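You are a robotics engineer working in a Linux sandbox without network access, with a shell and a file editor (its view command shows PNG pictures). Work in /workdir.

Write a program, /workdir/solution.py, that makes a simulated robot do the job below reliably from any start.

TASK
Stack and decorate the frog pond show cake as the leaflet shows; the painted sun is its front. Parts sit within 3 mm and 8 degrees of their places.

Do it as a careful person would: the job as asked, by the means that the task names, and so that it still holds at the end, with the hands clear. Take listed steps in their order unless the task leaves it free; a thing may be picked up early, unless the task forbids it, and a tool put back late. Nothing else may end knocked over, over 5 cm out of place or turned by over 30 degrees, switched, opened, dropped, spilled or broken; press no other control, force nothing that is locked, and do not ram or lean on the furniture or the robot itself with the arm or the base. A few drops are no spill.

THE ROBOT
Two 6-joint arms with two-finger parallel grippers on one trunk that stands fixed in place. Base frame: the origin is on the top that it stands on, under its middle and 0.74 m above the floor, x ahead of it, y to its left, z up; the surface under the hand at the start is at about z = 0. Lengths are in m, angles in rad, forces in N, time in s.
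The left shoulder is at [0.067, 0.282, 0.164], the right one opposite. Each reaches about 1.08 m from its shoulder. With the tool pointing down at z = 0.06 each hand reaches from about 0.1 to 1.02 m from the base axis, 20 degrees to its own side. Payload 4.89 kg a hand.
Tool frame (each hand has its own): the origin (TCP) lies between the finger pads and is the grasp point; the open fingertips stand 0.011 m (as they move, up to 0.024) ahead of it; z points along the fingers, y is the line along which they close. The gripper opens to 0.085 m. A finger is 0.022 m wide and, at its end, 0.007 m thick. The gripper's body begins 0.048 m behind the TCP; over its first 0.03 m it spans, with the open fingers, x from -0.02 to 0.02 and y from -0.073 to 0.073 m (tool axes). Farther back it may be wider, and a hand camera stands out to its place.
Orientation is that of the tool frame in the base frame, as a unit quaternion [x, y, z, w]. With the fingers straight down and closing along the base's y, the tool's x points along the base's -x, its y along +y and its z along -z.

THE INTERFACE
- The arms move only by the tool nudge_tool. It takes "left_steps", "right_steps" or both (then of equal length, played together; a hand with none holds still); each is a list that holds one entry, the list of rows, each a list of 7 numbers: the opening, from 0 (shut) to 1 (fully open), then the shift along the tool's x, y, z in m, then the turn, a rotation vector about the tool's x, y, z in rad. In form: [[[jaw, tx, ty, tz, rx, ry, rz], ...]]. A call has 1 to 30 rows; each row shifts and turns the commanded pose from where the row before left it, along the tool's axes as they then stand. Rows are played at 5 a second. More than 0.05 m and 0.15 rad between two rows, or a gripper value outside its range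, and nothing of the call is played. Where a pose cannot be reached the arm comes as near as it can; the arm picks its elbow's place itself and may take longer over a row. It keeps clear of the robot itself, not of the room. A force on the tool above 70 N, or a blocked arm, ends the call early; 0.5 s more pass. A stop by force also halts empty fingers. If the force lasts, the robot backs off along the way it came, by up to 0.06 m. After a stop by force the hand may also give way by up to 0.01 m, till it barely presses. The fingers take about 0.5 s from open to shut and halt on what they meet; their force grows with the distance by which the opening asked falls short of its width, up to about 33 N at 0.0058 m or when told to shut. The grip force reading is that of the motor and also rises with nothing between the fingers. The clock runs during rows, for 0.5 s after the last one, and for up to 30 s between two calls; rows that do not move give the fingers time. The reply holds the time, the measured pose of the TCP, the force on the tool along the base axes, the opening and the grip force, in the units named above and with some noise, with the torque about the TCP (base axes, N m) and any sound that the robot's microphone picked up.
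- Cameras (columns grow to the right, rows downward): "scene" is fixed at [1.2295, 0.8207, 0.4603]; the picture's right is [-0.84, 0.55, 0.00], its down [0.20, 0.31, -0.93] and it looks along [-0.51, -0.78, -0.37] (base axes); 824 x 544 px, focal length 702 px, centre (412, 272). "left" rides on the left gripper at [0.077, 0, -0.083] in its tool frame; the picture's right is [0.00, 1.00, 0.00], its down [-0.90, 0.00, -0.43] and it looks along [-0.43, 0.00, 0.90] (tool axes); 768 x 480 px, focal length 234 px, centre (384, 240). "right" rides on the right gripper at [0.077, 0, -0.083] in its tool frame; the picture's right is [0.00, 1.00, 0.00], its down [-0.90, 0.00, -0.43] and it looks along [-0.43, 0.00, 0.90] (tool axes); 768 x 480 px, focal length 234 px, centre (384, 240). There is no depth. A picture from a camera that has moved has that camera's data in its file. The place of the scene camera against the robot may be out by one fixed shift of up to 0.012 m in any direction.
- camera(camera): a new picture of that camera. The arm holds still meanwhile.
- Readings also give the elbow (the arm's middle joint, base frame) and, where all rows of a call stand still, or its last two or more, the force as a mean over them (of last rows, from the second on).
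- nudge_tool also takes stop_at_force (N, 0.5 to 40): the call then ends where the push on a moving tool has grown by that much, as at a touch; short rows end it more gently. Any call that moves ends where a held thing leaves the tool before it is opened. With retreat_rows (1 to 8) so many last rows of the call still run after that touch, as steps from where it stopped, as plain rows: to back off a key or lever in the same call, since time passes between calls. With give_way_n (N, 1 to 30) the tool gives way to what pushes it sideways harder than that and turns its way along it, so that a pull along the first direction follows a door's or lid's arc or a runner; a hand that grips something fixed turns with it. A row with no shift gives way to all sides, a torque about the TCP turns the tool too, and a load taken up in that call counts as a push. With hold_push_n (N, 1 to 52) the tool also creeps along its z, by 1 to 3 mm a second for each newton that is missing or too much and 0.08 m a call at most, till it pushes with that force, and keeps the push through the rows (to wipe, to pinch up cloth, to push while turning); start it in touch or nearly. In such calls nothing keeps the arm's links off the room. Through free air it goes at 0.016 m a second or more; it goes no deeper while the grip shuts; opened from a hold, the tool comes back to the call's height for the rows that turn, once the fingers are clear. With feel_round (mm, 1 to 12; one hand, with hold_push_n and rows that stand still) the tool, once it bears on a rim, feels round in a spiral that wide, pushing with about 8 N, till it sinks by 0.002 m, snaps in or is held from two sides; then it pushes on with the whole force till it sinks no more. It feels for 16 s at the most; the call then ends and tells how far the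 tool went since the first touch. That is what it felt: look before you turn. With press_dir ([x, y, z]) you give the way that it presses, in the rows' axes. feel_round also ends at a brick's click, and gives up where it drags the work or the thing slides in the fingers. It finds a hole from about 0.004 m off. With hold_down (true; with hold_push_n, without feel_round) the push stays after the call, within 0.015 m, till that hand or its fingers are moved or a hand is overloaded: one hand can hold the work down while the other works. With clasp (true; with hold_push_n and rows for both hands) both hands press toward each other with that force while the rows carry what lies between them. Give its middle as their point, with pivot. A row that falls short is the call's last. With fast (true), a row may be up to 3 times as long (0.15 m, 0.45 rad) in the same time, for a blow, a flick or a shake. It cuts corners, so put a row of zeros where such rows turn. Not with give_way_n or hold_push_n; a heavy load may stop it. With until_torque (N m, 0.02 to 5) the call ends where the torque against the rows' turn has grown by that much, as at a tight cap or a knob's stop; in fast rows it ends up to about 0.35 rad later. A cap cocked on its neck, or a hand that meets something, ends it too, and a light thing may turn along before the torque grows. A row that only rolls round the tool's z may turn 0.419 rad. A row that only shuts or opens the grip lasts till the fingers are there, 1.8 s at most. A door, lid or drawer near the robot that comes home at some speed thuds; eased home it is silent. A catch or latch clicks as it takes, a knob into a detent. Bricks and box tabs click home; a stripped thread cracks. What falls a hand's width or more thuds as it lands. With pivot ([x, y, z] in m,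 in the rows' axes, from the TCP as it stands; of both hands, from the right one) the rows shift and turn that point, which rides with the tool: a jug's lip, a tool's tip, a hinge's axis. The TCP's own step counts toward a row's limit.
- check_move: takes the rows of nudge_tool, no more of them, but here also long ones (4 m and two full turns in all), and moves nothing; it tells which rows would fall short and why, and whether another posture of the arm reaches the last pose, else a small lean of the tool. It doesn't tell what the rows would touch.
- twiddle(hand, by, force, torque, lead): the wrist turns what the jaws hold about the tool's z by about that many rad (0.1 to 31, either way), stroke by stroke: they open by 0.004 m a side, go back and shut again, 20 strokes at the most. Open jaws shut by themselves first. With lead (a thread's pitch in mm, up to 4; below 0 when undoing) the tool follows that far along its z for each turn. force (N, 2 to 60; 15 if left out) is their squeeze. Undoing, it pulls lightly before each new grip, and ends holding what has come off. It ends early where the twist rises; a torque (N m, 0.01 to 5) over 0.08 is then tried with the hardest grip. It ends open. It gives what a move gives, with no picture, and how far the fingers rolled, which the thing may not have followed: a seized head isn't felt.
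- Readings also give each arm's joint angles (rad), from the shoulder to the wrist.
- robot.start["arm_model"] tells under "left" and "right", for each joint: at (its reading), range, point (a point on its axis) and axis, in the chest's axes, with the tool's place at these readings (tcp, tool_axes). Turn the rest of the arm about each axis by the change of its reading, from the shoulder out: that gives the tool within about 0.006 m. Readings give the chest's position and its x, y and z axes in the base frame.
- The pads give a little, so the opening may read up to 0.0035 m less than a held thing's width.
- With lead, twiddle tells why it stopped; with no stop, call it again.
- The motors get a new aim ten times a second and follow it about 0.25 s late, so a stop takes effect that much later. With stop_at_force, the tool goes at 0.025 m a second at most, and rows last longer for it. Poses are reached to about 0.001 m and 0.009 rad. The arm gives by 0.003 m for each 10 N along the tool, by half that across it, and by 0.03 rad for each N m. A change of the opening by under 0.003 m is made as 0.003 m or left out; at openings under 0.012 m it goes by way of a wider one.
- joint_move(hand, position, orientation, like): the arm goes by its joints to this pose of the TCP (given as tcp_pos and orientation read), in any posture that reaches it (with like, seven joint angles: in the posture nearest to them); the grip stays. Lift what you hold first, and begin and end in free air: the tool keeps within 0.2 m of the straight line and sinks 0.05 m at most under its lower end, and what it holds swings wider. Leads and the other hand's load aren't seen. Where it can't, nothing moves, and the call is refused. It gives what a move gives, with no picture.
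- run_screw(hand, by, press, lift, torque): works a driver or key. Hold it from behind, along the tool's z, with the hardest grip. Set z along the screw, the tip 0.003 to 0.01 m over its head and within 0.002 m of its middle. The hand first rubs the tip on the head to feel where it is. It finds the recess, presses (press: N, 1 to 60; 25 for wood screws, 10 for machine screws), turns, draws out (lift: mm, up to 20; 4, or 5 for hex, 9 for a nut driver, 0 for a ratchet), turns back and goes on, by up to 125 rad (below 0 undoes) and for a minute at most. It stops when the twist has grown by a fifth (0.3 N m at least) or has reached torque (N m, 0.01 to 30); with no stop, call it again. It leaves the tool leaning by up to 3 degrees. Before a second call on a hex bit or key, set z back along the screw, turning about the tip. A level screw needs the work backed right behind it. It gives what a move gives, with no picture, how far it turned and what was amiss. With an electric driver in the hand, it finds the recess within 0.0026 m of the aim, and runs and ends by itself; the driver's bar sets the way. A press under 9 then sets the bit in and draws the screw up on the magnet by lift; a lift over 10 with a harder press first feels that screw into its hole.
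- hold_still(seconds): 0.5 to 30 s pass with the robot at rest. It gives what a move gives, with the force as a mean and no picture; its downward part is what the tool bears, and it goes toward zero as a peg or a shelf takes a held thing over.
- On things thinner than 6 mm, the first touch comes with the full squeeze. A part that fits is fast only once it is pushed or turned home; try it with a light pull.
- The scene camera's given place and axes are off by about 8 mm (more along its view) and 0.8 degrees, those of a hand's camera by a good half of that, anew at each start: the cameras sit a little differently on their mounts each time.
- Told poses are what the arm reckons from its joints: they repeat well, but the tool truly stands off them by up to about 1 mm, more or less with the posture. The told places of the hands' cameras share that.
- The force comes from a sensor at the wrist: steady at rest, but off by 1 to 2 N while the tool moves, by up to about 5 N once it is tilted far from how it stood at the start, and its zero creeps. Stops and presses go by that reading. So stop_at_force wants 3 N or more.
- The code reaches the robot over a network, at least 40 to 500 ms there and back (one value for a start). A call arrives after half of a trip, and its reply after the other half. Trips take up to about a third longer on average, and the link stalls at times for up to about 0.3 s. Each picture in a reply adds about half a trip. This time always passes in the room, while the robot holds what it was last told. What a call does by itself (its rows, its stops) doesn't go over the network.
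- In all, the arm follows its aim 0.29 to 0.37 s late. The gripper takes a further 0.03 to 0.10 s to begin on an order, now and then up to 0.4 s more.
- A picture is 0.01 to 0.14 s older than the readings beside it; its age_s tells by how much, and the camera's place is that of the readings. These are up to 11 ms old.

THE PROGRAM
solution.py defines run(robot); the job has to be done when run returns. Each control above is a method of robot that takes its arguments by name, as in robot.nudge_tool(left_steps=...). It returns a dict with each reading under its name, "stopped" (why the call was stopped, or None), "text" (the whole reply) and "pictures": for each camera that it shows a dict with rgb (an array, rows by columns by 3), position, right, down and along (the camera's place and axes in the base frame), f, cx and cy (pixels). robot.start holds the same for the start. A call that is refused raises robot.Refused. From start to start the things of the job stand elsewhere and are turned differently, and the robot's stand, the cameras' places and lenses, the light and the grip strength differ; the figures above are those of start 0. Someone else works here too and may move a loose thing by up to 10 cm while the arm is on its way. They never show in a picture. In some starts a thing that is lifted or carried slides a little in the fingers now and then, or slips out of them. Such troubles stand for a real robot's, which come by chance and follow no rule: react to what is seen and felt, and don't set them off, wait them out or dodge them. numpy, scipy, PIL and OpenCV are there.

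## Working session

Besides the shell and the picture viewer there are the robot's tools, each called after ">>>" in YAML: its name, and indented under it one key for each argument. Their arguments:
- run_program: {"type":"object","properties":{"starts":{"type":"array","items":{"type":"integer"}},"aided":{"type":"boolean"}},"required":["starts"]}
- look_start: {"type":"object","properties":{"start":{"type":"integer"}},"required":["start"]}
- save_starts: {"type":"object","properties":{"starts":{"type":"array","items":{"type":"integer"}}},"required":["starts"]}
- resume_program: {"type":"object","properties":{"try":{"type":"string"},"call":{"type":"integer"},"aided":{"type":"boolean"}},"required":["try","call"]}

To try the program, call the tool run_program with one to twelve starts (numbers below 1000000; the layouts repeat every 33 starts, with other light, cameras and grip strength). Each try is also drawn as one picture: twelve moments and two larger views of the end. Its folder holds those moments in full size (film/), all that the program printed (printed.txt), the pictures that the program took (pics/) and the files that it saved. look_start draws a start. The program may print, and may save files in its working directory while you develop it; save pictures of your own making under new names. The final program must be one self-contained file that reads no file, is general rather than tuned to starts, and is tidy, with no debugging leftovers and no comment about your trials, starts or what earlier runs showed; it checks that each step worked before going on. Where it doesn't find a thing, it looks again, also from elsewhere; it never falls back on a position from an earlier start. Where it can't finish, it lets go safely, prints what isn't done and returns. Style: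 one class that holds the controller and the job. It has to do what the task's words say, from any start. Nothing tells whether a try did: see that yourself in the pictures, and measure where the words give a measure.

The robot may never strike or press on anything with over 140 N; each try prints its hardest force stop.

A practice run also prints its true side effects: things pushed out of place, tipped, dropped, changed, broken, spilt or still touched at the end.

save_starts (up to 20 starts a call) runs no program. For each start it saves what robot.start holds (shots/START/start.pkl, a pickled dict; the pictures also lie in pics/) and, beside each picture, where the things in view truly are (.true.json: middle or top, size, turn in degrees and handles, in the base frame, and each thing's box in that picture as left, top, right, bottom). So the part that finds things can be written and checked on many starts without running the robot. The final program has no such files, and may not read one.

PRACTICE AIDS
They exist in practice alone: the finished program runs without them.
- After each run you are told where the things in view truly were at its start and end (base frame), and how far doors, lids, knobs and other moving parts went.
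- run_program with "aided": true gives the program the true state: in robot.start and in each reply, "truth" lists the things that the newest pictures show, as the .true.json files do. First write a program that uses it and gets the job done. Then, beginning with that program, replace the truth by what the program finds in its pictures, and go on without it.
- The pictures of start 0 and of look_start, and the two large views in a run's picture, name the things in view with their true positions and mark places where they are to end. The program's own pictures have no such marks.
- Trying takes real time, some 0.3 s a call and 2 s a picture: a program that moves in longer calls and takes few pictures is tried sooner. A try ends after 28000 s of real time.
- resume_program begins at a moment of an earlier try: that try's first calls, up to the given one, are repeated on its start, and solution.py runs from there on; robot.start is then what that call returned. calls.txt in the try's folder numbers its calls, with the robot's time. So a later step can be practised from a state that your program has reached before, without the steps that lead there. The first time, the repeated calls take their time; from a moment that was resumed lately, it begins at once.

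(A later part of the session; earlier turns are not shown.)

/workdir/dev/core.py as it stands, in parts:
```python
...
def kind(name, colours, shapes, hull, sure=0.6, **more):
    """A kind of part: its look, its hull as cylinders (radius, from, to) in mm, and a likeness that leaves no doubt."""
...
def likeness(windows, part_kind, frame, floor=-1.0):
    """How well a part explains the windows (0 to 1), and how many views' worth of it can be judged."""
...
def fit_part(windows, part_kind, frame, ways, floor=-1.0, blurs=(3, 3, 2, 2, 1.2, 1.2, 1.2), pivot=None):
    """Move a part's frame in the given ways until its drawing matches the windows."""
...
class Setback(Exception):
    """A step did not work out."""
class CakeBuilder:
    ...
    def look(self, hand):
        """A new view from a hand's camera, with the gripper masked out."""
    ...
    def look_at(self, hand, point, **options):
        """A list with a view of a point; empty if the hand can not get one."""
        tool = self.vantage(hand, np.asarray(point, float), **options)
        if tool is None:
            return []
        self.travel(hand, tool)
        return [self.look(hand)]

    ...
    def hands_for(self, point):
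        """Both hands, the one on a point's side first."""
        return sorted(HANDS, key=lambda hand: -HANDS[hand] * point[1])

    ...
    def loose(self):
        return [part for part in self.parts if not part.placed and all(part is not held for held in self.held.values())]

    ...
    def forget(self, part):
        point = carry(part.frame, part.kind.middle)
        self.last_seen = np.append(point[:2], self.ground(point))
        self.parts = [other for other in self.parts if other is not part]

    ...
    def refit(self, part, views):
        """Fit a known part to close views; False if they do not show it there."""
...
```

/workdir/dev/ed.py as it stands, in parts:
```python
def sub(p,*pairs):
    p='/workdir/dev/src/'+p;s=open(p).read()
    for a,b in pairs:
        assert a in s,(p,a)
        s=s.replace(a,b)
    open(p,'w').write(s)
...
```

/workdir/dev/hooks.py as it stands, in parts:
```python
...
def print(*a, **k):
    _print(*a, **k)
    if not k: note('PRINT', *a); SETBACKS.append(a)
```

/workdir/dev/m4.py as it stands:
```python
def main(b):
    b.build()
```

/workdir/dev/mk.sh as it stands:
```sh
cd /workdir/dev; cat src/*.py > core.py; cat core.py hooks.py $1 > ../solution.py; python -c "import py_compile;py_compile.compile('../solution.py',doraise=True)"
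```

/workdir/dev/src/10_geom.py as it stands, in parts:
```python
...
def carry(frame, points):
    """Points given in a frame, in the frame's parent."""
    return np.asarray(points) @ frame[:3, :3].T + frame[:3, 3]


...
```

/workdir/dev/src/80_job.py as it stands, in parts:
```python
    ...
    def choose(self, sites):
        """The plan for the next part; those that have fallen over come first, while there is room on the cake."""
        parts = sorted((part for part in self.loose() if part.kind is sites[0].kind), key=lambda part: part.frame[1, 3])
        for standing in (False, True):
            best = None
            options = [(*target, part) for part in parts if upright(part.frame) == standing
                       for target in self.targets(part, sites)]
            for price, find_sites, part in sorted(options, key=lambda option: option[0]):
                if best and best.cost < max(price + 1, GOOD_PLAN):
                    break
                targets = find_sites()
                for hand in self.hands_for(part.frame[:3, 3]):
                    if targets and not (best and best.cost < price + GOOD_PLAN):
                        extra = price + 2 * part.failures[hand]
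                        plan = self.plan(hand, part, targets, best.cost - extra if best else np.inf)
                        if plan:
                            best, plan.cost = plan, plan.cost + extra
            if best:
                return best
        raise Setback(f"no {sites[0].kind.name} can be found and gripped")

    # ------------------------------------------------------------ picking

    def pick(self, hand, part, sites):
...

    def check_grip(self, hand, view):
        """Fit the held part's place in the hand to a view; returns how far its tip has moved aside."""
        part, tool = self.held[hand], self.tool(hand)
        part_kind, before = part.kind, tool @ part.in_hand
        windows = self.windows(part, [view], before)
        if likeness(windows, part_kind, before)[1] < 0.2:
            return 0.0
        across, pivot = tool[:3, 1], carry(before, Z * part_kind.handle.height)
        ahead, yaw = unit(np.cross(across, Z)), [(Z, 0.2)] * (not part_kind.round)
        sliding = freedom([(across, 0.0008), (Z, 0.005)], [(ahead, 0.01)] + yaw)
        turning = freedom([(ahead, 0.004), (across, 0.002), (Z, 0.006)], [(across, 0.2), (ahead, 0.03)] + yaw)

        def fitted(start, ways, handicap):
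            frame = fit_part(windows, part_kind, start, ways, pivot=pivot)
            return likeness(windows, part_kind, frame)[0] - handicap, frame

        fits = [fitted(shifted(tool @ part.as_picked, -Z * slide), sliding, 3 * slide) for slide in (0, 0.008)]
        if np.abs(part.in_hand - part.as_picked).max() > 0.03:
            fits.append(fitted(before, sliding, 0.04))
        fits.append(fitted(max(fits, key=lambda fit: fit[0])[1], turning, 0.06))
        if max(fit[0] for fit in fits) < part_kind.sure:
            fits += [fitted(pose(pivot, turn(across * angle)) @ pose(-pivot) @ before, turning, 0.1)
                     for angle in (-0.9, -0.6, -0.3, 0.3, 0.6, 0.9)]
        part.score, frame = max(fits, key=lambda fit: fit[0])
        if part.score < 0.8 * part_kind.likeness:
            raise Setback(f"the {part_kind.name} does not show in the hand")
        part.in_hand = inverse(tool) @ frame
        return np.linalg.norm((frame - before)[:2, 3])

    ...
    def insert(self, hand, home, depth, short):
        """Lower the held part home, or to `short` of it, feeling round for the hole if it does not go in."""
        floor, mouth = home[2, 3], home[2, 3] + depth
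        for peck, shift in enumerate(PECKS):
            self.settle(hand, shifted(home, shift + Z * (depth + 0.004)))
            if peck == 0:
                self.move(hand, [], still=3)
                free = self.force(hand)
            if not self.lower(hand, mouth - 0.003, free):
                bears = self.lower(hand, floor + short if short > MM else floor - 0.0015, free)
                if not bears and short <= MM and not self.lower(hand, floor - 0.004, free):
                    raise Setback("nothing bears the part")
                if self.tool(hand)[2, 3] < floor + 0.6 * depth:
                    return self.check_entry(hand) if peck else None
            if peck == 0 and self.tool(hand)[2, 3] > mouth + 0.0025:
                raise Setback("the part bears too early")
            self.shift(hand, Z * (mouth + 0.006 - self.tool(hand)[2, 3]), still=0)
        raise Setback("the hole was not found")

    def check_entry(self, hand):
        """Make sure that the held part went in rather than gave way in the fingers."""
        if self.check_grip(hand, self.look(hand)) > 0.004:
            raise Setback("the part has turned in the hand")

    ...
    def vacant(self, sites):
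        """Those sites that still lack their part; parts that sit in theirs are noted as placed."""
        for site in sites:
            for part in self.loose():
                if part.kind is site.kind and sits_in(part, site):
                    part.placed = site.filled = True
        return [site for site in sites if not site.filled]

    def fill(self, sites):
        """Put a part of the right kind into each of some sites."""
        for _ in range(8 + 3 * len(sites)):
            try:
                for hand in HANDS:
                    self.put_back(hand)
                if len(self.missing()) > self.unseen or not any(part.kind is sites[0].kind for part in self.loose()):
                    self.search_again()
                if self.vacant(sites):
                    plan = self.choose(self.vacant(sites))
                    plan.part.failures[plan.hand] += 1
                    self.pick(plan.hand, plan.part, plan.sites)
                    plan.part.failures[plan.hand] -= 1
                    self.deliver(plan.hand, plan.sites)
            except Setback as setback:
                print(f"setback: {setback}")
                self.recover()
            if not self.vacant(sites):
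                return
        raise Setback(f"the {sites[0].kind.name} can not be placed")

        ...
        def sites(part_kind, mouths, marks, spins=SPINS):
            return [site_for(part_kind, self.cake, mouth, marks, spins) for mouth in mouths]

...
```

```bash
cd /workdir/dev; cat src/50_parts.py src/70_survey.py
```

```text
# ---------------------------------------------------------------- finding parts

WINDOW, FINE = 64, 3


def lens(view):
    return np.array([[view.f, 0, view.centre[0]], [0, view.f, view.centre[1]], [0, 0, 1]])


def telling(view, shape, step, colours, bodies, middle=None):
    """Per colour, the pixels (every `step`th) where known solids neither show it nor hide `middle`."""
    origin = view.frame[:3, 3]
    rows, columns = np.mgrid[step // 2:shape[0]:step, step // 2:shape[1]:step]
    rays = np.column_stack([columns.ravel(), rows.ravel(), np.ones(rows.size)])
    rays = rays @ (view.frame[:3, :3] @ np.linalg.inv(lens(view))).T
    rays /= np.linalg.norm(rays, axis=1, keepdims=True)
    depth = np.full(len(rays), np.inf)
    tells = np.tile([colour in ("green", "magenta", "crimson") for colour in colours], (len(rays), 1))
    for body in bodies:
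        way = body.frame[:3, 3] - origin
        near = np.flatnonzero(way @ way - (rays @ way) ** 2 < (body.reach + 0.004) ** 2)
        if not len(near):
            continue
        distance = entry(body, origin, rays[near], 2 * MM)
        first = distance < depth[near]
        hides = middle is not None and np.diff(
            distance_to(body, np.array([middle, middle + MM * unit(origin - middle)])))[0] < 0
        depth[near[first]] = distance[first]
        tells[near[first]] = [not hides and colour not in body.colours for colour in colours]
    return tells.reshape(*rows.shape, len(colours))


def shrunk(image):
    return cv2.resize(image, (WINDOW, WINDOW), interpolation=cv2.INTER_AREA).reshape(WINDOW, WINDOW, -1)


def window_on(view, middle, radius, colours, bodies):
    """A close-up from a view round a point: its camera, its colour mattes and where they count."""
    size, way = WINDOW * FINE, middle - view.frame[:3, 3]
    window = Record(frame=pose(view.frame[:3, 3], swing(view.frame[:3, 2], way) @ view.frame[:3, :3]),
                    f=size / 2 * np.linalg.norm(way) / radius, centre=np.full(2, (size - 1) / 2),
                    colours=colours)
    warp = lens(view) @ view.frame[:3, :3].T @ window.frame[:3, :3] @ np.linalg.inv(lens(window))
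    colour, free, unclipped = (
        cv2.warpPerspective(image, warp, (size, size), flags=cv2.INTER_LINEAR | cv2.WARP_INVERSE_MAP)
        for image in (view.colour, view.free, view.unclipped))
    window.seen = shrunk(np.dstack([matte(colour, name) for name in colours]))
    sound = shrunk(np.dstack([free & unclipped if name in ("white", "rose", "magenta") else free for name in colours]))
    window.counts = (telling(window, (size, size), FINE, colours, bodies, middle) & (sound > 0)).astype(np.float32)
    return window


def windows_on(views, middle, radius, colours, bodies, most=4):
    """Close-ups round a point from the nearest views that show it."""
    views = [view for view in views if shows(view, middle, reach=radius / 3)]
    views.sort(key=lambda view: np.linalg.norm(view.frame[:3, 3] - middle))
    return [window_on(view, middle, radius + 8 * MM, colours, bodies) for view in views[:most]]


def drawn(window, part_kind, frame, floor):
    """The mattes that a part would show in a window; what lies below `floor` is hidden."""
    image = np.zeros((WINDOW * FINE, WINDOW * FINE, len(window.colours)), np.uint8)
    points = carry(frame, part_kind.points)
    points[:, 2] = np.maximum(points[:, 2], floor)
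    pixels = project(window, points)
    distances = np.linalg.norm(carry(frame, part_kind.middles) - window.frame[:3, 3], axis=1)
    for index in np.argsort(-distances):
        _, colour, share = part_kind.shapes[index]
        paint(image, pixels[part_kind.spans[index]], [255 * share * (name == colour) for name in window.colours])
    return shrunk(image) * np.float32(1 / 255)


def likeness(windows, part_kind, frame, floor=-1.0):
    """How well a part explains the windows (0 to 1), and how many views' worth of it can be judged."""
    common = either = judged = 0.0
    for window in windows:
        model = drawn(window, part_kind, frame, floor)
        near = cv2.dilate(model.max(2), np.ones((9, 9)))[..., None] > 0.3
        common += (np.minimum(model, window.seen) * window.counts).sum()
        either += (np.maximum(model, window.seen * near) * window.counts).sum()
        judged += (model * window.counts).sum() / max(model.sum(), 1)
    return common / max(either, 1), judged


def freedom(shifts=(), turns=()):
    """Ways for a part to move, as rows of shift and turn; each is given as (direction, leeway)."""
    return np.array([np.append(axis * leeway, (0, 0, 0)) for axis, leeway in shifts]
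                    + [np.append((0, 0, 0), axis * leeway) for axis, leeway in turns])


def fit_part(windows, part_kind, frame, ways, floor=-1.0, blurs=(3, 3, 2, 2, 1.2, 1.2, 1.2), pivot=None):
    """Move a part's frame in the given ways until its drawing matches the windows."""
    pivot = carry(frame, part_kind.middle) if pivot is None else pivot
    probes = 0.6 * MM / (np.linalg.norm(ways[:, :3], axis=1)
                         + np.linalg.norm(ways[:, 3:], axis=1) * part_kind.radius / 2)

    def moved(amounts):
        change = amounts @ ways
        return pose(pivot + change[:3], turn(change[3:])) @ pose(-pivot) @ frame

    def misfit(amounts, blur):
        trial = moved(amounts)
        return np.concatenate([
            cv2.GaussianBlur((drawn(window, part_kind, trial, floor) - window.seen) * window.counts,
                             (0, 0), blur).ravel() for window in windows])

    amounts = np.zeros(len(ways))
    for blur in blurs:
        here = misfit(amounts, blur)
        slopes = np.array([(misfit(amounts + step, blur) - misfit(amounts - step, blur)) / (2 * step.sum())
                           for step in np.diag(probes)])
        curvature = slopes @ slopes.T + np.eye(len(ways))
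        step = np.linalg.solve(curvature, -slopes @ here - amounts)
        step /= max(1, np.abs(step / probes).max() / (4 * blur))
        amounts = min((amounts + step * size for size in (0.4, 1, 2)),
                      key=lambda trial: (misfit(trial, blur) ** 2).sum() + trial @ trial)
    return moved(amounts)


def any_way(part_kind, frame, shift=0.02, rise=0.02, tilt=0.5):
    first, second, axis = frame[:3, :3].T
    turns = [(Z, 0.5), (unit(np.cross(axis, Z)), tilt)] if abs(axis[2]) < 0.9 else [(first, tilt), (second, tilt)]
    return freedom([(X, shift), (Y, shift), (Z, rise)], turns + [(axis, 0.5)] * (not part_kind.round))


def lowest(part_kind, frame):
    """The height at which a part touches what it rests on."""
    points = part_kind.balls[:, :3] if abs(frame[2, 2]) > 0.9 or abs(frame[2, 2]) < 0.1 else part_kind.points
    return carry(frame, points)[:, 2].min()


def attitudes(part_kind):
    """The ways in which a part may have come to rest."""
    spins = [np.eye(3)] if part_kind.round else [turn(Z * spin) for spin in np.arange(8) * np.pi / 4]
    return spins + [turn(Z * yaw) @ turn(Y * np.radians(tilt)) @ spin for tilt in part_kind.lying
                    for yaw in np.arange(1 if tilt == 180 else 8) * np.pi / 4 for spin in spins]


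def recognise(views, point, kinds, bodies, ground, again=True):
    """The kind and frame of the part that best explains the views round a point, and how well."""
    colours = tuple(dict.fromkeys(colour for part_kind in kinds for colour in part_kind.colours))
    witnesses = windows_on(views, point, max(part_kind.radius for part_kind in kinds) * 1.2, colours, bodies, 6)
    windows = witnesses[:3]
    if not windows:
        return None
    floor, ray = ground(point), unit(point - windows[0].frame[:3, 3])
    results = []
    for part_kind in kinds:
        def resting(rotation, depth=0.0):
            frame = pose(point - part_kind.seen_at * rotation[:, 2], rotation)
            return shifted(frame, ray * (floor - depth - lowest(part_kind, frame)) / min(ray[2], -0.4))

        guesses = [resting(rotation) for rotation in attitudes(part_kind)]
        guesses += [resting(guess[:3, :3], part_kind.peg) for guess in guesses if floor > 0.02 and guess[2, 2] > 0.99]
        guesses.sort(key=lambda guess: -likeness(windows, part_kind, guess, floor)[0] - 0.3 * (abs(guess[2, 2]) > 0.99))
        for guess in guesses[:6 if part_kind.round else 16]:
            ways = any_way(part_kind, guess, rise=0.002, tilt=0.1)
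            frame = fit_part(windows, part_kind, guess, ways, floor, (3, 3, 2, 1.2))
            score, judged = likeness(witnesses, part_kind, frame, floor)
            score = score * min(judged / 0.6, 1) + min(part_kind.doubt / 2, 0.1) * (frame[2, 2] > 0.98)
            results.append(Record(kind=part_kind, frame=frame, score=score))
    best = max(results, key=lambda result: result.score)
    centre = carry(best.frame, Z * best.kind.seen_at)
    if again and best.score > 0.3 and (abs(ground(centre) - floor) > 0.004 or np.linalg.norm(centre - point) > 0.012):
        return recognise(views, centre, kinds, bodies, ground, again=False)
    return best


def blobs(views, colour, bodies):
    """Points where a colour shows that known solids do not explain, the surest first."""
    masks = []
    for view in views:
        tells = telling(view, view.free.shape, 3, (colour, "table"), bodies).all(2).astype(np.uint8)
        tells = cv2.erode(cv2.resize(tells, view.free.shape[::-1], interpolation=cv2.INTER_NEAREST), np.ones((3, 3)))
        masks.append(((tells & view.free) > 0, opened(matte(view.colour, colour) * view.unclipped > 0.5, 3)))
    heights = np.arange(0.004, 0.1, 0.003)
    found = []
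    for view, (tells, shown) in zip(views, masks):
        _, _, stats, centres = cv2.connectedComponentsWithStats((tells & shown).astype(np.uint8))
        for area, centre in zip(stats[1:, 4], centres[1:]):
            ray = sight(view, centre)
            if ray[2] > -0.35:
                continue
            reach = min(view.frame[2, 3] / -ray[2], *(entry(body, view.frame[:3, 3], ray[None], 0)[0] for body in bodies))
            distances = reach + heights / ray[2]
            size = area * (distances[5] / view.f) ** 2 * (ray @ view.frame[:3, 2]) ** 3
            if size < 50 * MM ** 2:
                continue
            points = view.frame[:3, 3] + np.outer(distances, ray)
            votes = -0.6 * heights - 2.0 * np.abs(heights - 0.025)
            for other, (other_tells, other_shown) in zip(views, masks):
                if other is not view:
                    pixels = project(other, points)[:, ::-1].T
                    counts, agrees = (ndimage.map_coordinates(mask.view(np.uint8), pixels, order=0)
                                      for mask in (other_tells, other_shown))
                    votes = votes + counts * (1.5 * agrees - 0.5)
            votes = ndimage.gaussian_filter1d(votes, 1.5, mode="nearest")
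            found.append((votes.max() + size / 0.0005, points[votes.argmax()]))
    return [point for weight, point in sorted(found, key=lambda item: -item[0]) if weight > -0.2]


    # ------------------------------------------------------------ getting to know the table

    def rough_cake(self):
        """The cake's frame from the scene camera, or else from hands raised over the table."""
        frame = find_cake(view_of(self.robot.camera(camera="scene")["pictures"]["scene"]))
        for hand in HANDS:
            if frame is None:
                frame = find_cake(self.look(hand))
        if frame is None:
            raise Setback("the cake is not to be seen")
        return frame

    def overview(self, hand, shift):
        """A view of the whole table from above the leaflet."""
        position = self.cake.frame[:3, 3] * (1, 0, 0) + (-0.17, HANDS[hand] * 0.15, 0.41) + shift
        self.travel(hand, pose(np.maximum(position, (0.4, -1, 0)), pointing_down(0)))
        return self.look(hand)

    def find_surroundings(self, views):
        """Place the table, with the wall at its right end, and the leaflet."""
        table = find_table(views)
        leaflets = list(filter(None, (find_leaflet(view, *table, self.cake.frame) for view in views))) if table else []
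        if leaflets:
            self.table = Record(frame=table[0], half=table[1])
            self.leaflet = min(leaflets, key=lambda leaflet: leaflet.doubt)

    def cake_holes_in(self, views):
        """The cake's holes in those of some views that show the cake where the latest one does."""
        fits = [fit for fit in (cake_in(view, heading(self.cake.frame)) for view in views) if len(fit[1]) >= 6]
        if fits:
            self.cake.frame = pose((*fits[-1][0][:2, 3], CAKE_TOP), fits[-1][0][:3, :3])
        return [item for frame, found in fits if np.linalg.norm((frame - self.cake.frame)[:2, 3]) < 0.018 for item in found]

    def calibrate(self, hand, views):
        """Find a camera's error on its mount from the cake's holes; returns these and more views."""
        known = self.cake.frame[:3, 3] if any(offset.any() for offset in self.offset.values()) else None
        angles = [(0, -0.3 * Y), (1.4, 0.2 * X), (-1.4, -0.2 * X)]
        for twist, tilt in angles:
            views = views + self.look_at(hand, self.cake.frame[:3, 3], yaws=(twist,), tilt=tilt, distance=0.17)
        views = views + self.look_round(hand)
        for twist, tilt in angles + [(0, 0.1 * X), (0.7, -0.2 * Y), (-0.7, -0.2 * Y), (1.8, -0.2 * Y)]:
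            found = self.cake_holes_in(views)
            turns = [heading(view.told) for view, _, _ in found]
            if len(found) >= 40 and np.ptp(np.unwrap(turns)) > 1.5:
                mount, frame, miss = fit_mount(found, self.cake.frame)
                if miss < 0.35 and np.linalg.norm(turn_of(mount[:3, :3])) < 0.04:
                    break
                for view in views:
                    view.frame = view.told
            views = views + self.look_at(hand, self.cake.frame[:3, 3], yaws=(twist,), tilt=tilt, distance=0.17)
        else:
            raise Setback(f"the {hand} camera could not be calibrated")
        agrees = known is not None and np.linalg.norm((known - frame[:3, 3])[:2]) < 0.005
        self.offset[hand] = known - frame[:3, 3] if agrees else Z * (CAKE_TOP - frame[2, 3])
        self.mount[hand], self.cake.frame = mount, shifted(frame, self.offset[hand])
        for view in views:
            view.told = shifted(view.told, self.offset[hand])
            view.frame = view.told @ mount
        return views

    def look_round(self, hand):
        return [view for point, yaws in self.lookouts(hand)[:3] for view in self.look_at(hand, point, yaws=yaws, distance=0.27)]

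    def lookouts(self, hand):
        """Points of the table for a hand to look at, with the hand's turn for each."""
        side = HANDS[hand]
        spots = [(-0.14, 0.3, 0), (0.14, 0.3, 0), (0.2, 0.1, 1.2), (-0.17, 0.1, 1.2), (0.2, 0.36, -1.2),
                 (0, 0.42, 1.2), (-0.25, 0.38, 0.8), (0, 0.18, -1.2)]
        return [(self.cake.frame[:3, 3] * (1, 0, 0) + (x, side * y, 0.02),
                 (side * yaw, side * yaw + 0.6, side * yaw - 0.6, -side * yaw)) for x, y, yaw in spots]

    def survey(self):
        """Calibrate both cameras and find everything on the table."""
        for hand in HANDS:
            tool = self.tool(hand)
            self.move(hand, [shifted(tool, Z * (0.42 - tool[2, 3]))], still=0)
        self.cake = Record(frame=self.rough_cake())
        views, overviews = [], []
        for hand in HANDS:
            own = []
            for shift in ((0, 0, 0), (-0.06, -0.08 * HANDS[hand], 0.03), (0.06, 0.08 * HANDS[hand], 0.03)):
                own.append(self.overview(hand, shift))
                if views:
                    break
                frame, found = cake_in(own[-1])
                if len(found) >= 3:
                    self.cake.frame = pose((*frame[:2, 3], CAKE_TOP), frame[:3, :3])
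                    self.find_surroundings(own)
                if self.leaflet is not None:
                    break
            else:
                raise Setback("the table or the leaflet is not to be seen")
            views, overviews = views + self.calibrate(hand, own), overviews + own
            self.find_surroundings(overviews)
        if any(self.cake_strayed(view) for view in views):
            self.check_supports("right", self.look_at("right", self.cake.frame[:3, 3], distance=0.25))
            views = [view for view in views if not self.cake_strayed(view)]
            views += self.look_round("right") + self.look_round("left")
        spots = [(hand, *spot) for hand in HANDS for spot in self.lookouts(hand)[3:]]
        for pattern in BOARDS:
            frame = find_board(views, pattern)
            for hand, point, yaws in spots:
                if frame is None:
                    views += self.look_at(hand, point, yaws=yaws, distance=0.27)
                    frame = find_board(views[-2:], pattern)
            if frame is not None:
                self.boards.append(Record(frame=frame, half=pattern.half, height=pattern.height, holes=pattern.holes))
        self.search(spots, views)

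    def missing(self):
        """The kind of each part whose place is not known."""
        return [part_kind for part_kind, count in STOCK
                for _ in range(count - sum(part.kind is part_kind for part in self.parts))]

    def search(self, spots, views):
        """Find the missing parts in some views, looking closer at doubtful ones and on at further spots."""
        spots, checked = list(spots), []
        while True:
            self.discover(views)
            doubtful = [part for part in self.loose() if part.score < part.kind.sure and len(checked) < 8
                        and all(np.linalg.norm(carry(part.frame, part.kind.middle) - point) > 0.03 for point in checked)]
            if doubtful:
                checked.append(carry(doubtful[0].frame, doubtful[0].kind.middle))
                for yaws in ((0.9, 0.4, 0), (-0.9, -0.4, 1.6)):
                    views = views + self.look_at(self.hands_for(checked[-1])[0], checked[-1], yaws=yaws, distance=0.19)
                self.forget(doubtful[0])
            elif self.missing() and spots:
                hand, point, yaws = min(spots, key=lambda spot: spot[0] != self.side_of(self.missing()[0]))
                spots = [spot for spot in spots if spot[1] is not point]
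                views = views + self.look_at(hand, point, yaws=yaws, distance=0.27)
            else:
                break
        self.unseen = len(self.missing())

    def hands_for(self, point):
        """Both hands, the one on a point's side first."""
        return sorted(HANDS, key=lambda hand: -HANDS[hand] * point[1])

    def side_of(self, part_kind):
        """The hand on whose side a missing part is likelier: where it was last seen, or where its fellows are."""
        if self.last_seen is not None:
            return self.hands_for(self.last_seen)[0]
        return self.hands_for(sum((part.frame[:3, 3] for part in self.parts if part.kind is part_kind), np.zeros(3)))[0]

    def search_again(self):
        """Look round the place where a part was last seen, then over the whole table."""
        point = self.cake.frame[:3, 3] if self.last_seen is None else self.last_seen
        hand = self.hands_for(point)[0]
        views = [view for yaws in ((0.6, 0, 1.2), (-0.9, -1.4, -0.4))
                 for view in self.look_at(hand, point, yaws=yaws, distance=0.27)]
        self.check_supports(hand, views[-1:])
        spots = [(hand, *spot) for hand in HANDS for spot in self.lookouts(hand)]
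        self.search(sorted(spots, key=lambda spot: np.linalg.norm(spot[1] - point)),
                    [view for view in views if not self.cake_strayed(view)])

    def discover(self, views):
        """Add the missing parts that these views show, the clearest first."""
        unsure = []
        for colour in dict.fromkeys(colour for part_kind in self.missing() for colour in part_kind.signs):
            tried = []
            for point in blobs(views, colour, self.bodies()) if self.wanted(colour) else ():
                if self.wanted(colour) and self.in_the_open(point) and all(
                        np.linalg.norm(point - other) > 0.01 for other in tried):
                    tried.append(point)
                    part = recognise(views, point, self.wanted(colour), self.bodies(), self.ground)
                    if part and part.score > part.kind.sure:
                        self.adopt(part)
                    elif part and part.score > part.kind.likeness:
                        unsure.append(part)
        for part in sorted(unsure, key=lambda part: -part.score / part.kind.sure):
            self.adopt(part)

    def wanted(self, colour):
        """The missing kinds that can be spotted by a colour."""
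        return list({part_kind.name: part_kind for part_kind in self.missing() if colour in part_kind.signs}.values())

    def in_the_open(self, point):
        """Whether a point lies over the table and in nothing that is known."""
        return (min(distance_to(body, point) for body in self.bodies()) > MM
                and min(distance_to(body, point) for body in self.barriers()) > 0.012
                and (np.abs(carry(inverse(self.table.frame), point)[:2]) < self.table.half).all())

    def adopt(self, part):
        if any(part.kind is part_kind for part_kind in self.missing()) and self.in_the_open(
                carry(part.frame, Z * part.kind.seen_at)):
            self.parts.append(Record(**vars(part), placed=False, failures=dict.fromkeys(HANDS, 0)))
```

```bash
cd /workdir; ls; ls shots | head -3; python - <<'E'
import pickle,glob
s=pickle.load(open(sorted(glob.glob('shots/*/start.pkl'))[0],'rb'))
for h in ('left','right'):
    m=s['arm_model'][h]
    print(h)
    for k,v in m.items(): print('  ',k,v)
E
```

```text
__pycache__
dev
pics
runs
shots
solution.py
start0
v
0
1
10
left
   at [-0.04869, -0.08779, 0.0, 1.7003, 1.61268, 1.57062, -0.04852]
   range [[-2.96706, 2.96706], [-1.65806, 1.95477], [0.0, 0.0], [0.03491, 2.86234], [-1.15192, 4.76475], [-2.96706, 2.96706], [-3.05433, 3.05433]]
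   point [[0.06, 0.42, 0.0], [0.0667, 0.2822, 0.0], [0.0667, 0.2822, 0.0], [0.0231, 0.4112, 0.4234], [0.4143, 0.4302, 0.407], [0.4205, 0.3034, 0.407], [0.5204, 0.3082, 0.3071]]
   axis [[0.0, 0.0, -1.0], [-0.0486, 0.9988, 0.0], [0.0, 0.0, 0.0], [-0.0486, 0.9988, 0.0], [0.0486, -0.9988, 0.0], [0.9988, 0.0486, 0.0002], [-0.0002, 0.0002, 1.0]]
   slides [False, False, False, False, False, False, False]
   tcp [0.5204, 0.3082, 0.165]
   tool_axes [[-1.0, -0.0001, -0.0002], [-0.0001, 1.0, -0.0002], [0.0002, -0.0002, -1.0]]
right
   at [0.52831, -0.08727, 0.0, 1.82265, 1.7373, 1.57062, 0.52918]
   range [[-2.96706, 2.96706], [-1.65806, 1.95477], [0.0, 0.0], [0.03491, 2.86234], [-1.15192, 4.76475], [-2.96706, 2.96706], [-3.05433, 3.05433]]
   point [[0.06, -0.42, 0.0], [-0.0096, -0.3008, 0.0], [-0.0096, -0.3008, 0.0], [0.0245, -0.4326, 0.4234], [0.3585, -0.2377, 0.3592], [0.2945, -0.128, 0.3592], [0.381, -0.0775, 0.2594]]
   axis [[0.0, 0.0, 1.0], [-0.504, 0.8637, 0.0], [0.0, 0.0, 0.0], [-0.504, 0.8637, 0.0], [0.504, -0.8637, 0.0], [-0.8637, -0.504, -0.0019], [0.0016, 0.0012, -1.0]]
   slides [False, False, False, False, False, False, False]
   tcp [0.3812, -0.0773, 0.1173]
   tool_axes [[-1.0, 0.001, -0.0016], [0.001, 1.0, 0.0012], [0.0016, 0.0012, -1.0]]
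```

```bash
cd /workdir/dev; cat src/40_vision.py | sed -n 150,247p; cat wl.py; cat dry.py; cat dryall.sh
```

```text
            view.frame = view.told @ pose(change[4:7], turn(change[7:]))
        return np.append(hole_misses(found, moved_level(frame, change)), 30 * change[4:])

    change = np.zeros(10)
    for scale in (3, 0.3):
        change = least_squares(misses, change, loss="cauchy", f_scale=scale, x_scale=0.001).x
    return pose(change[4:7], turn(change[7:])), moved_level(frame, change), np.percentile(np.abs(misses(change)), 80)


def find_cake(view):
    """The cake's rough frame from the colours of its top, or None."""
    step = 0.003
    colour, valid, points = plan_view(view, pose((0.75, 0, CAKE_TOP)), (0.4, 0.45), step)
    top = (matte(colour, "pond") > 0.5) & valid
    size = 2 * int(0.09 / step) + 1
    disc = cv2.getStructuringElement(cv2.MORPH_ELLIPSE, (size, size)).astype(np.float32)
    cover, water = (cv2.filter2D(mask.astype(np.float32), -1, disc / disc.sum(), borderType=cv2.BORDER_CONSTANT)
                    for mask in (top, top & (matte(colour, "teal") > 0.5)))
    cover *= water > 0.6 * water.max()
    if cover.max() < 0.25:
        return None
    middle = points[np.unravel_index(cover.argmax(), cover.shape)]
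    inside = np.linalg.norm(points - middle, axis=-1) < CAKE_RADIUS
    bank = opened(top & inside & (colour[..., 1] < -0.17) & (colour[..., 0] > -0.5), 3)
    if not bank.any():
        return None
    back = points[next(regions(bank))].mean(0) - middle
    return pose(middle, turn(Z * (np.arctan2(back[1], back[0]) - np.pi / 2)))


def cake_in(view, yaw=None, holes=CAKE_HOLES):
    """The cake's frame by the holes in one view, and those holes; its turn may be given roughly."""
    frame = find_cake(view)
    if frame is None:
        return None, []
    yaws = heading(frame) + np.radians((0, -10, 10, -20, 20, -30, 30, -40, 40)) if yaw is None else [yaw]
    return max((fit_holes([view], pose(frame[:3, 3], turn(Z * yaw)), holes, (0.009, 0.003)) for yaw in yaws),
               key=lambda fit: len(fit[1]))


def table_plan(views, name, height=0.0, step=0.003):
    """Where views show a colour on a level, where they show anything, and the points."""
    votes = seen = 0
    for view in views:
        colour, valid, points = plan_view(view, pose((0.7, 0, height)), (0.55, 0.9), step)
        votes, seen = votes + valid * matte(colour, name), seen + valid
    return votes / np.maximum(seen, 1), seen > 0, points


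def find_table(views):
    """The table's frame, with x along it toward the left, and its half sizes; or None."""
    share, _, points = table_plan(views, "table")
    region = next(regions(opened(share > 0.4, 5)), None)
    if region is None:
        return None
    frame, half = rectangle(points[region])
    return (frame if frame[1, 0] > 0 else frame @ pose(rotation=turn(Z * np.pi))), half


def find_leaflet(view, table, half, cake):
    """The frame at the middle of the leaflet's foot, with x toward the reader, and its doubt; or None."""
    colour, valid, points = plan_view(view, pose(cake[:3, 3] * (1, 1, 0) - 0.27 * X), (0.16, 0.4), 0.002)
    on_table = np.abs(carry(inverse(table), points)[..., 0]) < half[0] - 0.02
    off_cake = np.linalg.norm((points - cake[:3, 3])[..., :2], axis=-1) > 0.135
    paper = valid & on_table & off_cake & (matte(colour, "table") < 0.5)
    plain = ndimage.binary_fill_holes(paper & (np.abs(colour[..., 1]) < 0.2))
    region = next(regions(ndimage.binary_opening(plain, np.ones((11, 11)))), None)
    if region is None:
        return None
    columns = np.flatnonzero(region.any(1))
    front = np.array([points[row, np.flatnonzero(region[row])[-1], :2] for row in columns])
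    best = np.zeros(len(front), bool)
    for first in range(0, len(front) - 60, 8):
        along = unit(front[first + 60] - front[first])
        near = np.abs((front - front[first]) @ (along[1], -along[0])) < 0.003
        best = max(best, near, key=np.sum)
    if best.sum() < 100:
        return None
    foot = front[best]
    slope, offset = np.polyfit(foot[:, 1], foot[:, 0], 1)
    doubt = abs(np.ptp(foot[:, 1]) * np.hypot(1, slope) - LEAFLET_SIZE[0]) / 2
    y = (foot[:, 1].min() + foot[:, 1].max()) / 2
    return Record(frame=pose((offset + slope * y, y, 0), turn(-Z * np.arctan(slope))), doubt=doubt) if doubt < 0.05 else None


def find_board(views, board):
    """The frame in the top of a wooden board, or None."""
    share, _, points = table_plan(views, "wood", board.height)
    for region in regions(opened(ndimage.binary_closing(share > 0.5, iterations=2), 5)):
        frame, half = rectangle(points[region])
        if np.abs(half - board.half).max() < 0.015:
            fits = [fit_holes(views, frame @ pose(rotation=turn(Z * yaw)), board.holes, (0.008, 0.003))
                    for yaw in (0, np.pi)]
            fitted, found = max(fits, key=lambda fit: len(fit[1]))
            return fitted if len(found) >= 4 else frame
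    return None


from lg import *
def world(w):
    st=pickle.load(open(f'/workdir/dev/w{w}.pkl','rb'));b=CakeBuilder(Fake(st,None))
    for k in('cake','table','leaflet','boards'): setattr(b,k,st[k])
    if isinstance(b.leaflet,np.ndarray): b.leaflet=Record(frame=b.leaflet,doubt=0.002)
    for x,p in zip(b.boards,BOARDS): x.height=p.height
    b.parts=[Record(**{**p,'kind':KINDS[p['kind']]}) for p in st['parts']]
    for p in b.parts:
        p.failures=dict.fromkeys(HANDS,0);d=deg(p.frame)
        if p.kind is CANDLE: p.frame[2,3]=0.012
        if d>25:
            t=min(p.kind.lying,key=lambda t:abs(t-d));a=p.frame[:3,2];c=carry(p.frame,Z*p.kind.seen_at)
            f=pose(c,turn(Z*np.arctan2(a[1],a[0]))@turn(Y*np.radians(t)))@pose(-Z*p.kind.seen_at);p.frame=shifted(f,Z*(b.ground(c)-lowest(p.kind,f)))
    return b
def why(b,hand,tools,balls,bodies):
    for n,tool in enumerate(tools):
        j=joints_for(hand,tool)
        if j is None: return f'ik{n}'
        for nm,B,l in(('hand',balls_at(tool,balls),0.7*MM),('arm',arm_at(hand,j)[1],0.005)):
            for i,body in enumerate(bodies):
                d=distance_to(body,B[:,:3])-B[:,3]
                if d.min()<l: return f'{nm}{n} body{i}@{body.frame[:3,3].round(2)} ball{d.argmin()} {d.min()*1e3:.1f}'
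    return 'ok'
import collections,re
def short(w): return re.sub(r' ball\d+ .*','',w)
def pick_why(b,hand,part,handle=None):
    handle=handle or part.kind.handle;bodies=b.bodies(part);P=packed(bodies);ok=collections.defaultdict(list);bad=collections.Counter()
    for effort,*grip in part.kind.grips:
        st=grip_on(handle,*grip)
        for spin in grip_spins(part):
            tool=part.frame@inverse(spun(st,spin))
            if tool[2,2]>-0.28: continue
            c=b.pick_cost(hand,handle,tool,P)[0]
            if c<np.inf: ok[round(np.degrees(grip[0]))].append((round(c,1),round(grip[1]*1e3),grip[2],round(np.degrees(spin))))
            else: bad[short(why(b,hand,[tool,backed(tool,0.02),backed(tool,HOVER),shifted(tool,Z*LIFT)],b.hand_balls(handle.width+PICK_GAPS[1]),bodies))]+=1
    print(hand,'pick ok:',{k:(len(v),min(v)) for k,v in ok.items()});print('   bad',bad.most_common(5));return ok
def place_why(b,hand,part,sites,leans):
    bodies=b.bodies(part)
    for lean in leans:
        bad=collections.Counter()
        for effort,*grip in part.kind.grips:
            if round(np.degrees(grip[0]))!=lean: continue
            st=grip_on(sites[0].handle,*grip)
            for site,seat in seats_of(sites):
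                tool=release_pose(site,seat,st);c=b.place_cost(hand,site,tool,bodies)
                bad['OK' if c<np.inf else short(why(b,hand,[tool,backed(tool,0.02),backed(tool,HOVER),shifted(tool,Z*(site.depth+HOVER))],b.hand_balls(site.handle.width+RELEASE_GAP),bodies))]+=1
        print('  place lean',lean,'OK',bad['OK'],bad.most_common(4))
def open_sites(b,n):
    S=b.steps()[n][0]
    return [s for s in S if not any(p.placed and p.kind is s.kind and sits_in(p,s) for p in b.parts)]
from wl import *
def dry(w,edit=None):
    b=world(w);out=[];T=time.process_time()
    if edit: edit(b)
    for h in HANDS: b.reading[h+'_tcp_pos']=b.parking(h)[:3,3];b.reading[h+'_orientation']=[0,1,0,0]
    for sites,b.marks in b.steps():
        k=sites[0].kind
        for n in range(4+len(sites)):
            S=b.vacant(sites)
            if not S: break
            t=time.process_time()
            try: pl=b.choose(S)
            except Setback:
                L=[p for p in b.loose() if p.kind is k]
                out.append('**NO %s %s t%.0f'%(k.name,[(p.frame[:2,3].round(2).tolist(),int(deg(p.frame))) for p in L[:3]],time.process_time()-t))
                for p,s in zip(L,S): p.frame=s.base.frame@s.seat
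                b.vacant(sites);break
            t=time.process_time()-t;p=pl.part
            c,site,seat=min(((b.place_cost(pl.hand,s,seat,pl.in_hand,packed(b.bodies(p)),1.2*MM),s,seat) for s,seat in seats_of(pl.sites)),key=lambda x:x[0])
            where='' if site.base is b.cake else 'BOARD' if site.depth else 'TABLE'
            if pl.cost>5 or where or t>10: out.append('%s %s%s d%d l%d c%.0f%s%s'%(pl.hand[0],k.name[-6:],where,deg(p.frame),180-deg(pl.in_hand),pl.cost,' sh' if c[1]>0.006 else '',' t%.0f'%t if t>10 else ''))
            p.frame=seat
            if where=='TABLE':
                t=min((0,*k.lying),key=lambda t:abs(t-deg(seat)));a=seat[:3,2];c=carry(seat,Z*k.seen_at)
                f=pose(c,turn(Z*np.arctan2(a[1],a[0]))@turn(Y*np.radians(t)))@pose(-Z*k.seen_at);p.frame=shifted(f,-Z*lowest(k,f))
        else: out.append('**LOOP '+k.name)
    print(w,'x%.2f'%b.cake.frame[0,3],' | '.join(out).replace('[','').replace(']',''),'cpu',round(time.process_time()-T),flush=True)
if __name__=='__main__':
    for w in sys.argv[1:]: dry(int(w))
export OMP_NUM_THREADS=1 OPENBLAS_NUM_THREADS=1
echo ${@:-1 7 24 25 26 28 31 32 17 8 29 2 3 4 5 6 9 10 11 12 13 16 19 20 21 22 23 27 30} | tr ' ' '\n' | xargs -P2 -n1 python dry.py 2>&1 | sort -n
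```

```bash
cd /workdir/dev; cat > e1.py <<'E'
from ed import *
sub('src/80_job.py',
('''    def check_grip(self, hand, view):
        """Fit the held part's place in the hand to a view; returns how far its tip has moved aside."""''',
'''    def check_grip(self, hand, view, floor=-1.0):
        """Fit the held part's place in the hand to a view; returns how far its tip has moved aside."""'''),
('''        if likeness(windows, part_kind, before)[1] < 0.2:''','''        if likeness(windows, part_kind, before, floor)[1] < 0.2:'''),
('''            frame = fit_part(windows, part_kind, start, ways, pivot=pivot)
            return likeness(windows, part_kind, frame)[0] - handicap, frame''',
'''            frame = fit_part(windows, part_kind, start, ways, floor, pivot=pivot)
            return likeness(windows, part_kind, frame, floor)[0] - handicap, frame'''),
('turning, 0.06))','turning, 0.15))'),
('@ before, turning, 0.1)','@ before, turning, 0.18)'),
('return self.check_entry(hand) if peck else None','return self.check_entry(hand, home, depth) if peck else None'),
('''    def check_entry(self, hand):
        """Make sure that the held part went in rather than gave way in the fingers."""
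        if self.check_grip(hand, self.look(hand)) > 0.004:''',
'''    def check_entry(self, hand, home, depth):
        """Make sure that the held part went in rather than gave way in the fingers."""
        part = self.held[hand]
        if self.check_grip(hand, self.look(hand), (home @ part.in_hand)[2, 3] + depth * bool(part.kind.bore)) > 0.004:'''),
('''            if best:
                return best
        raise Setback(f"no {sites[0].kind.name} can be found and gripped")
''','''            if best:
                return best
        return None
'''),
('''                    plan = self.choose(self.vacant(sites))
                    plan.part.failures''','''                    plan = self.choose(self.vacant(sites)) or self.unblock(self.vacant(sites))
                    plan.part.failures'''),
('''    # ------------------------------------------------------------ picking
''','''    def unblock(self, sites):
        """A plan for a part where there was none, after a closer look at each."""
        name = sites[0].kind.name
        for part in self.loose():
            if part.kind is sites[0].kind:
                point = carry(part.frame, part.kind.middle)
                views = [view for yaws in ((0.9, 0.4, 0), (-0.9, -0.4, 1.6))
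                         for view in self.look_at(self.hands_for(point)[0], point, yaws=yaws, distance=0.17)]
                if views and not self.refit(part, views):
                    self.forget(part)
                plan = self.choose(sites)
                if plan:
                    return plan
        raise Setback(f"no {name} can be found and gripped")

    # ------------------------------------------------------------ picking
'''))
E
python e1.py; sed -i 's/traced(.check_grip., lambda b, o, pre, h, v:/traced("check_grip", lambda b, o, pre, h, v, *fl:/; s/traced(.choose., lambda b, o, pre, s: note(/traced("choose", lambda b, o, pre, s: note("NOPLAN") if o is None else note(/' hooks.py; sh mk.sh m4.py; cat sh2.sh sh.sh
```

```text
# notes from a given line pattern on, compact
sed -n "/$2/,\$p" $1 | sed 's/  call [0-9]* STOP stopped in row [0-9]* (.* hand): the force on the tool changed.*/T/' | grep -v "^ *File\|^  *[\^~]\|Traceback\|^    [a-z*]\|^$\|During\|run_path\|refit True" | uniq -c | sed "s/^ *1 //" | cut -c1-140 | awk '/T$/{printf "%s;", $1=="T"?"T":$1"T"; next}{print}' | head -${3:-70}
grep -v "CRASH\|STOP touch\|refit True\|aim True\|  in \|  grip\|^CHOOSE.*cost [012]\...\? cake\|conf True.*cake\|^PICK.*lean [01]5\? " $1 | uniq -c | sed "s/^ *1 //" | cut -c1-170 | awk '/^END/{e=e" | "$0;next}{print}END{gsub(/END /,"",e);print e}'
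Traceback (most recent call last):
  File "/workdir/dev/e1.py", line 2, in <module>
    sub('src/80_job.py',
    ~~~^^^^^^^^^^^^^^^^^
    ('''    def check_grip(self, hand, view):
    ^^^^^^^^^^^^^^^^^^^^^^^^^^^^^^^^^^^^^^^^^
    ...<44 lines>...
        # ------------------------------------------------------------ picking
        ^^^^^^^^^^^^^^^^^^^^^^^^^^^^^^^^^^^^^^^^^^^^^^^^^^^^^^^^^^^^^^^^^^^^^^
    '''))
    ^^^^^
  File "/workdir/dev/ed.py", line 2, in sub
    p='/workdir/dev/src/'+p;s=open(p).read()
                              ~~~~^^^
FileNotFoundError: [Errno 2] No such file or directory: '/workdir/dev/src/src/80_job.py'
```

```bash
cd /workdir/dev; sed -i "s#src/80_job#80_job#" e1.py; python e1.py; sh mk.sh m4.py; grep -n "unblock" ../solution.py
```

```text
1713:    def unblock(self, sites):
1985:                    plan = self.choose(self.vacant(sites)) or self.unblock(self.vacant(sites))
```

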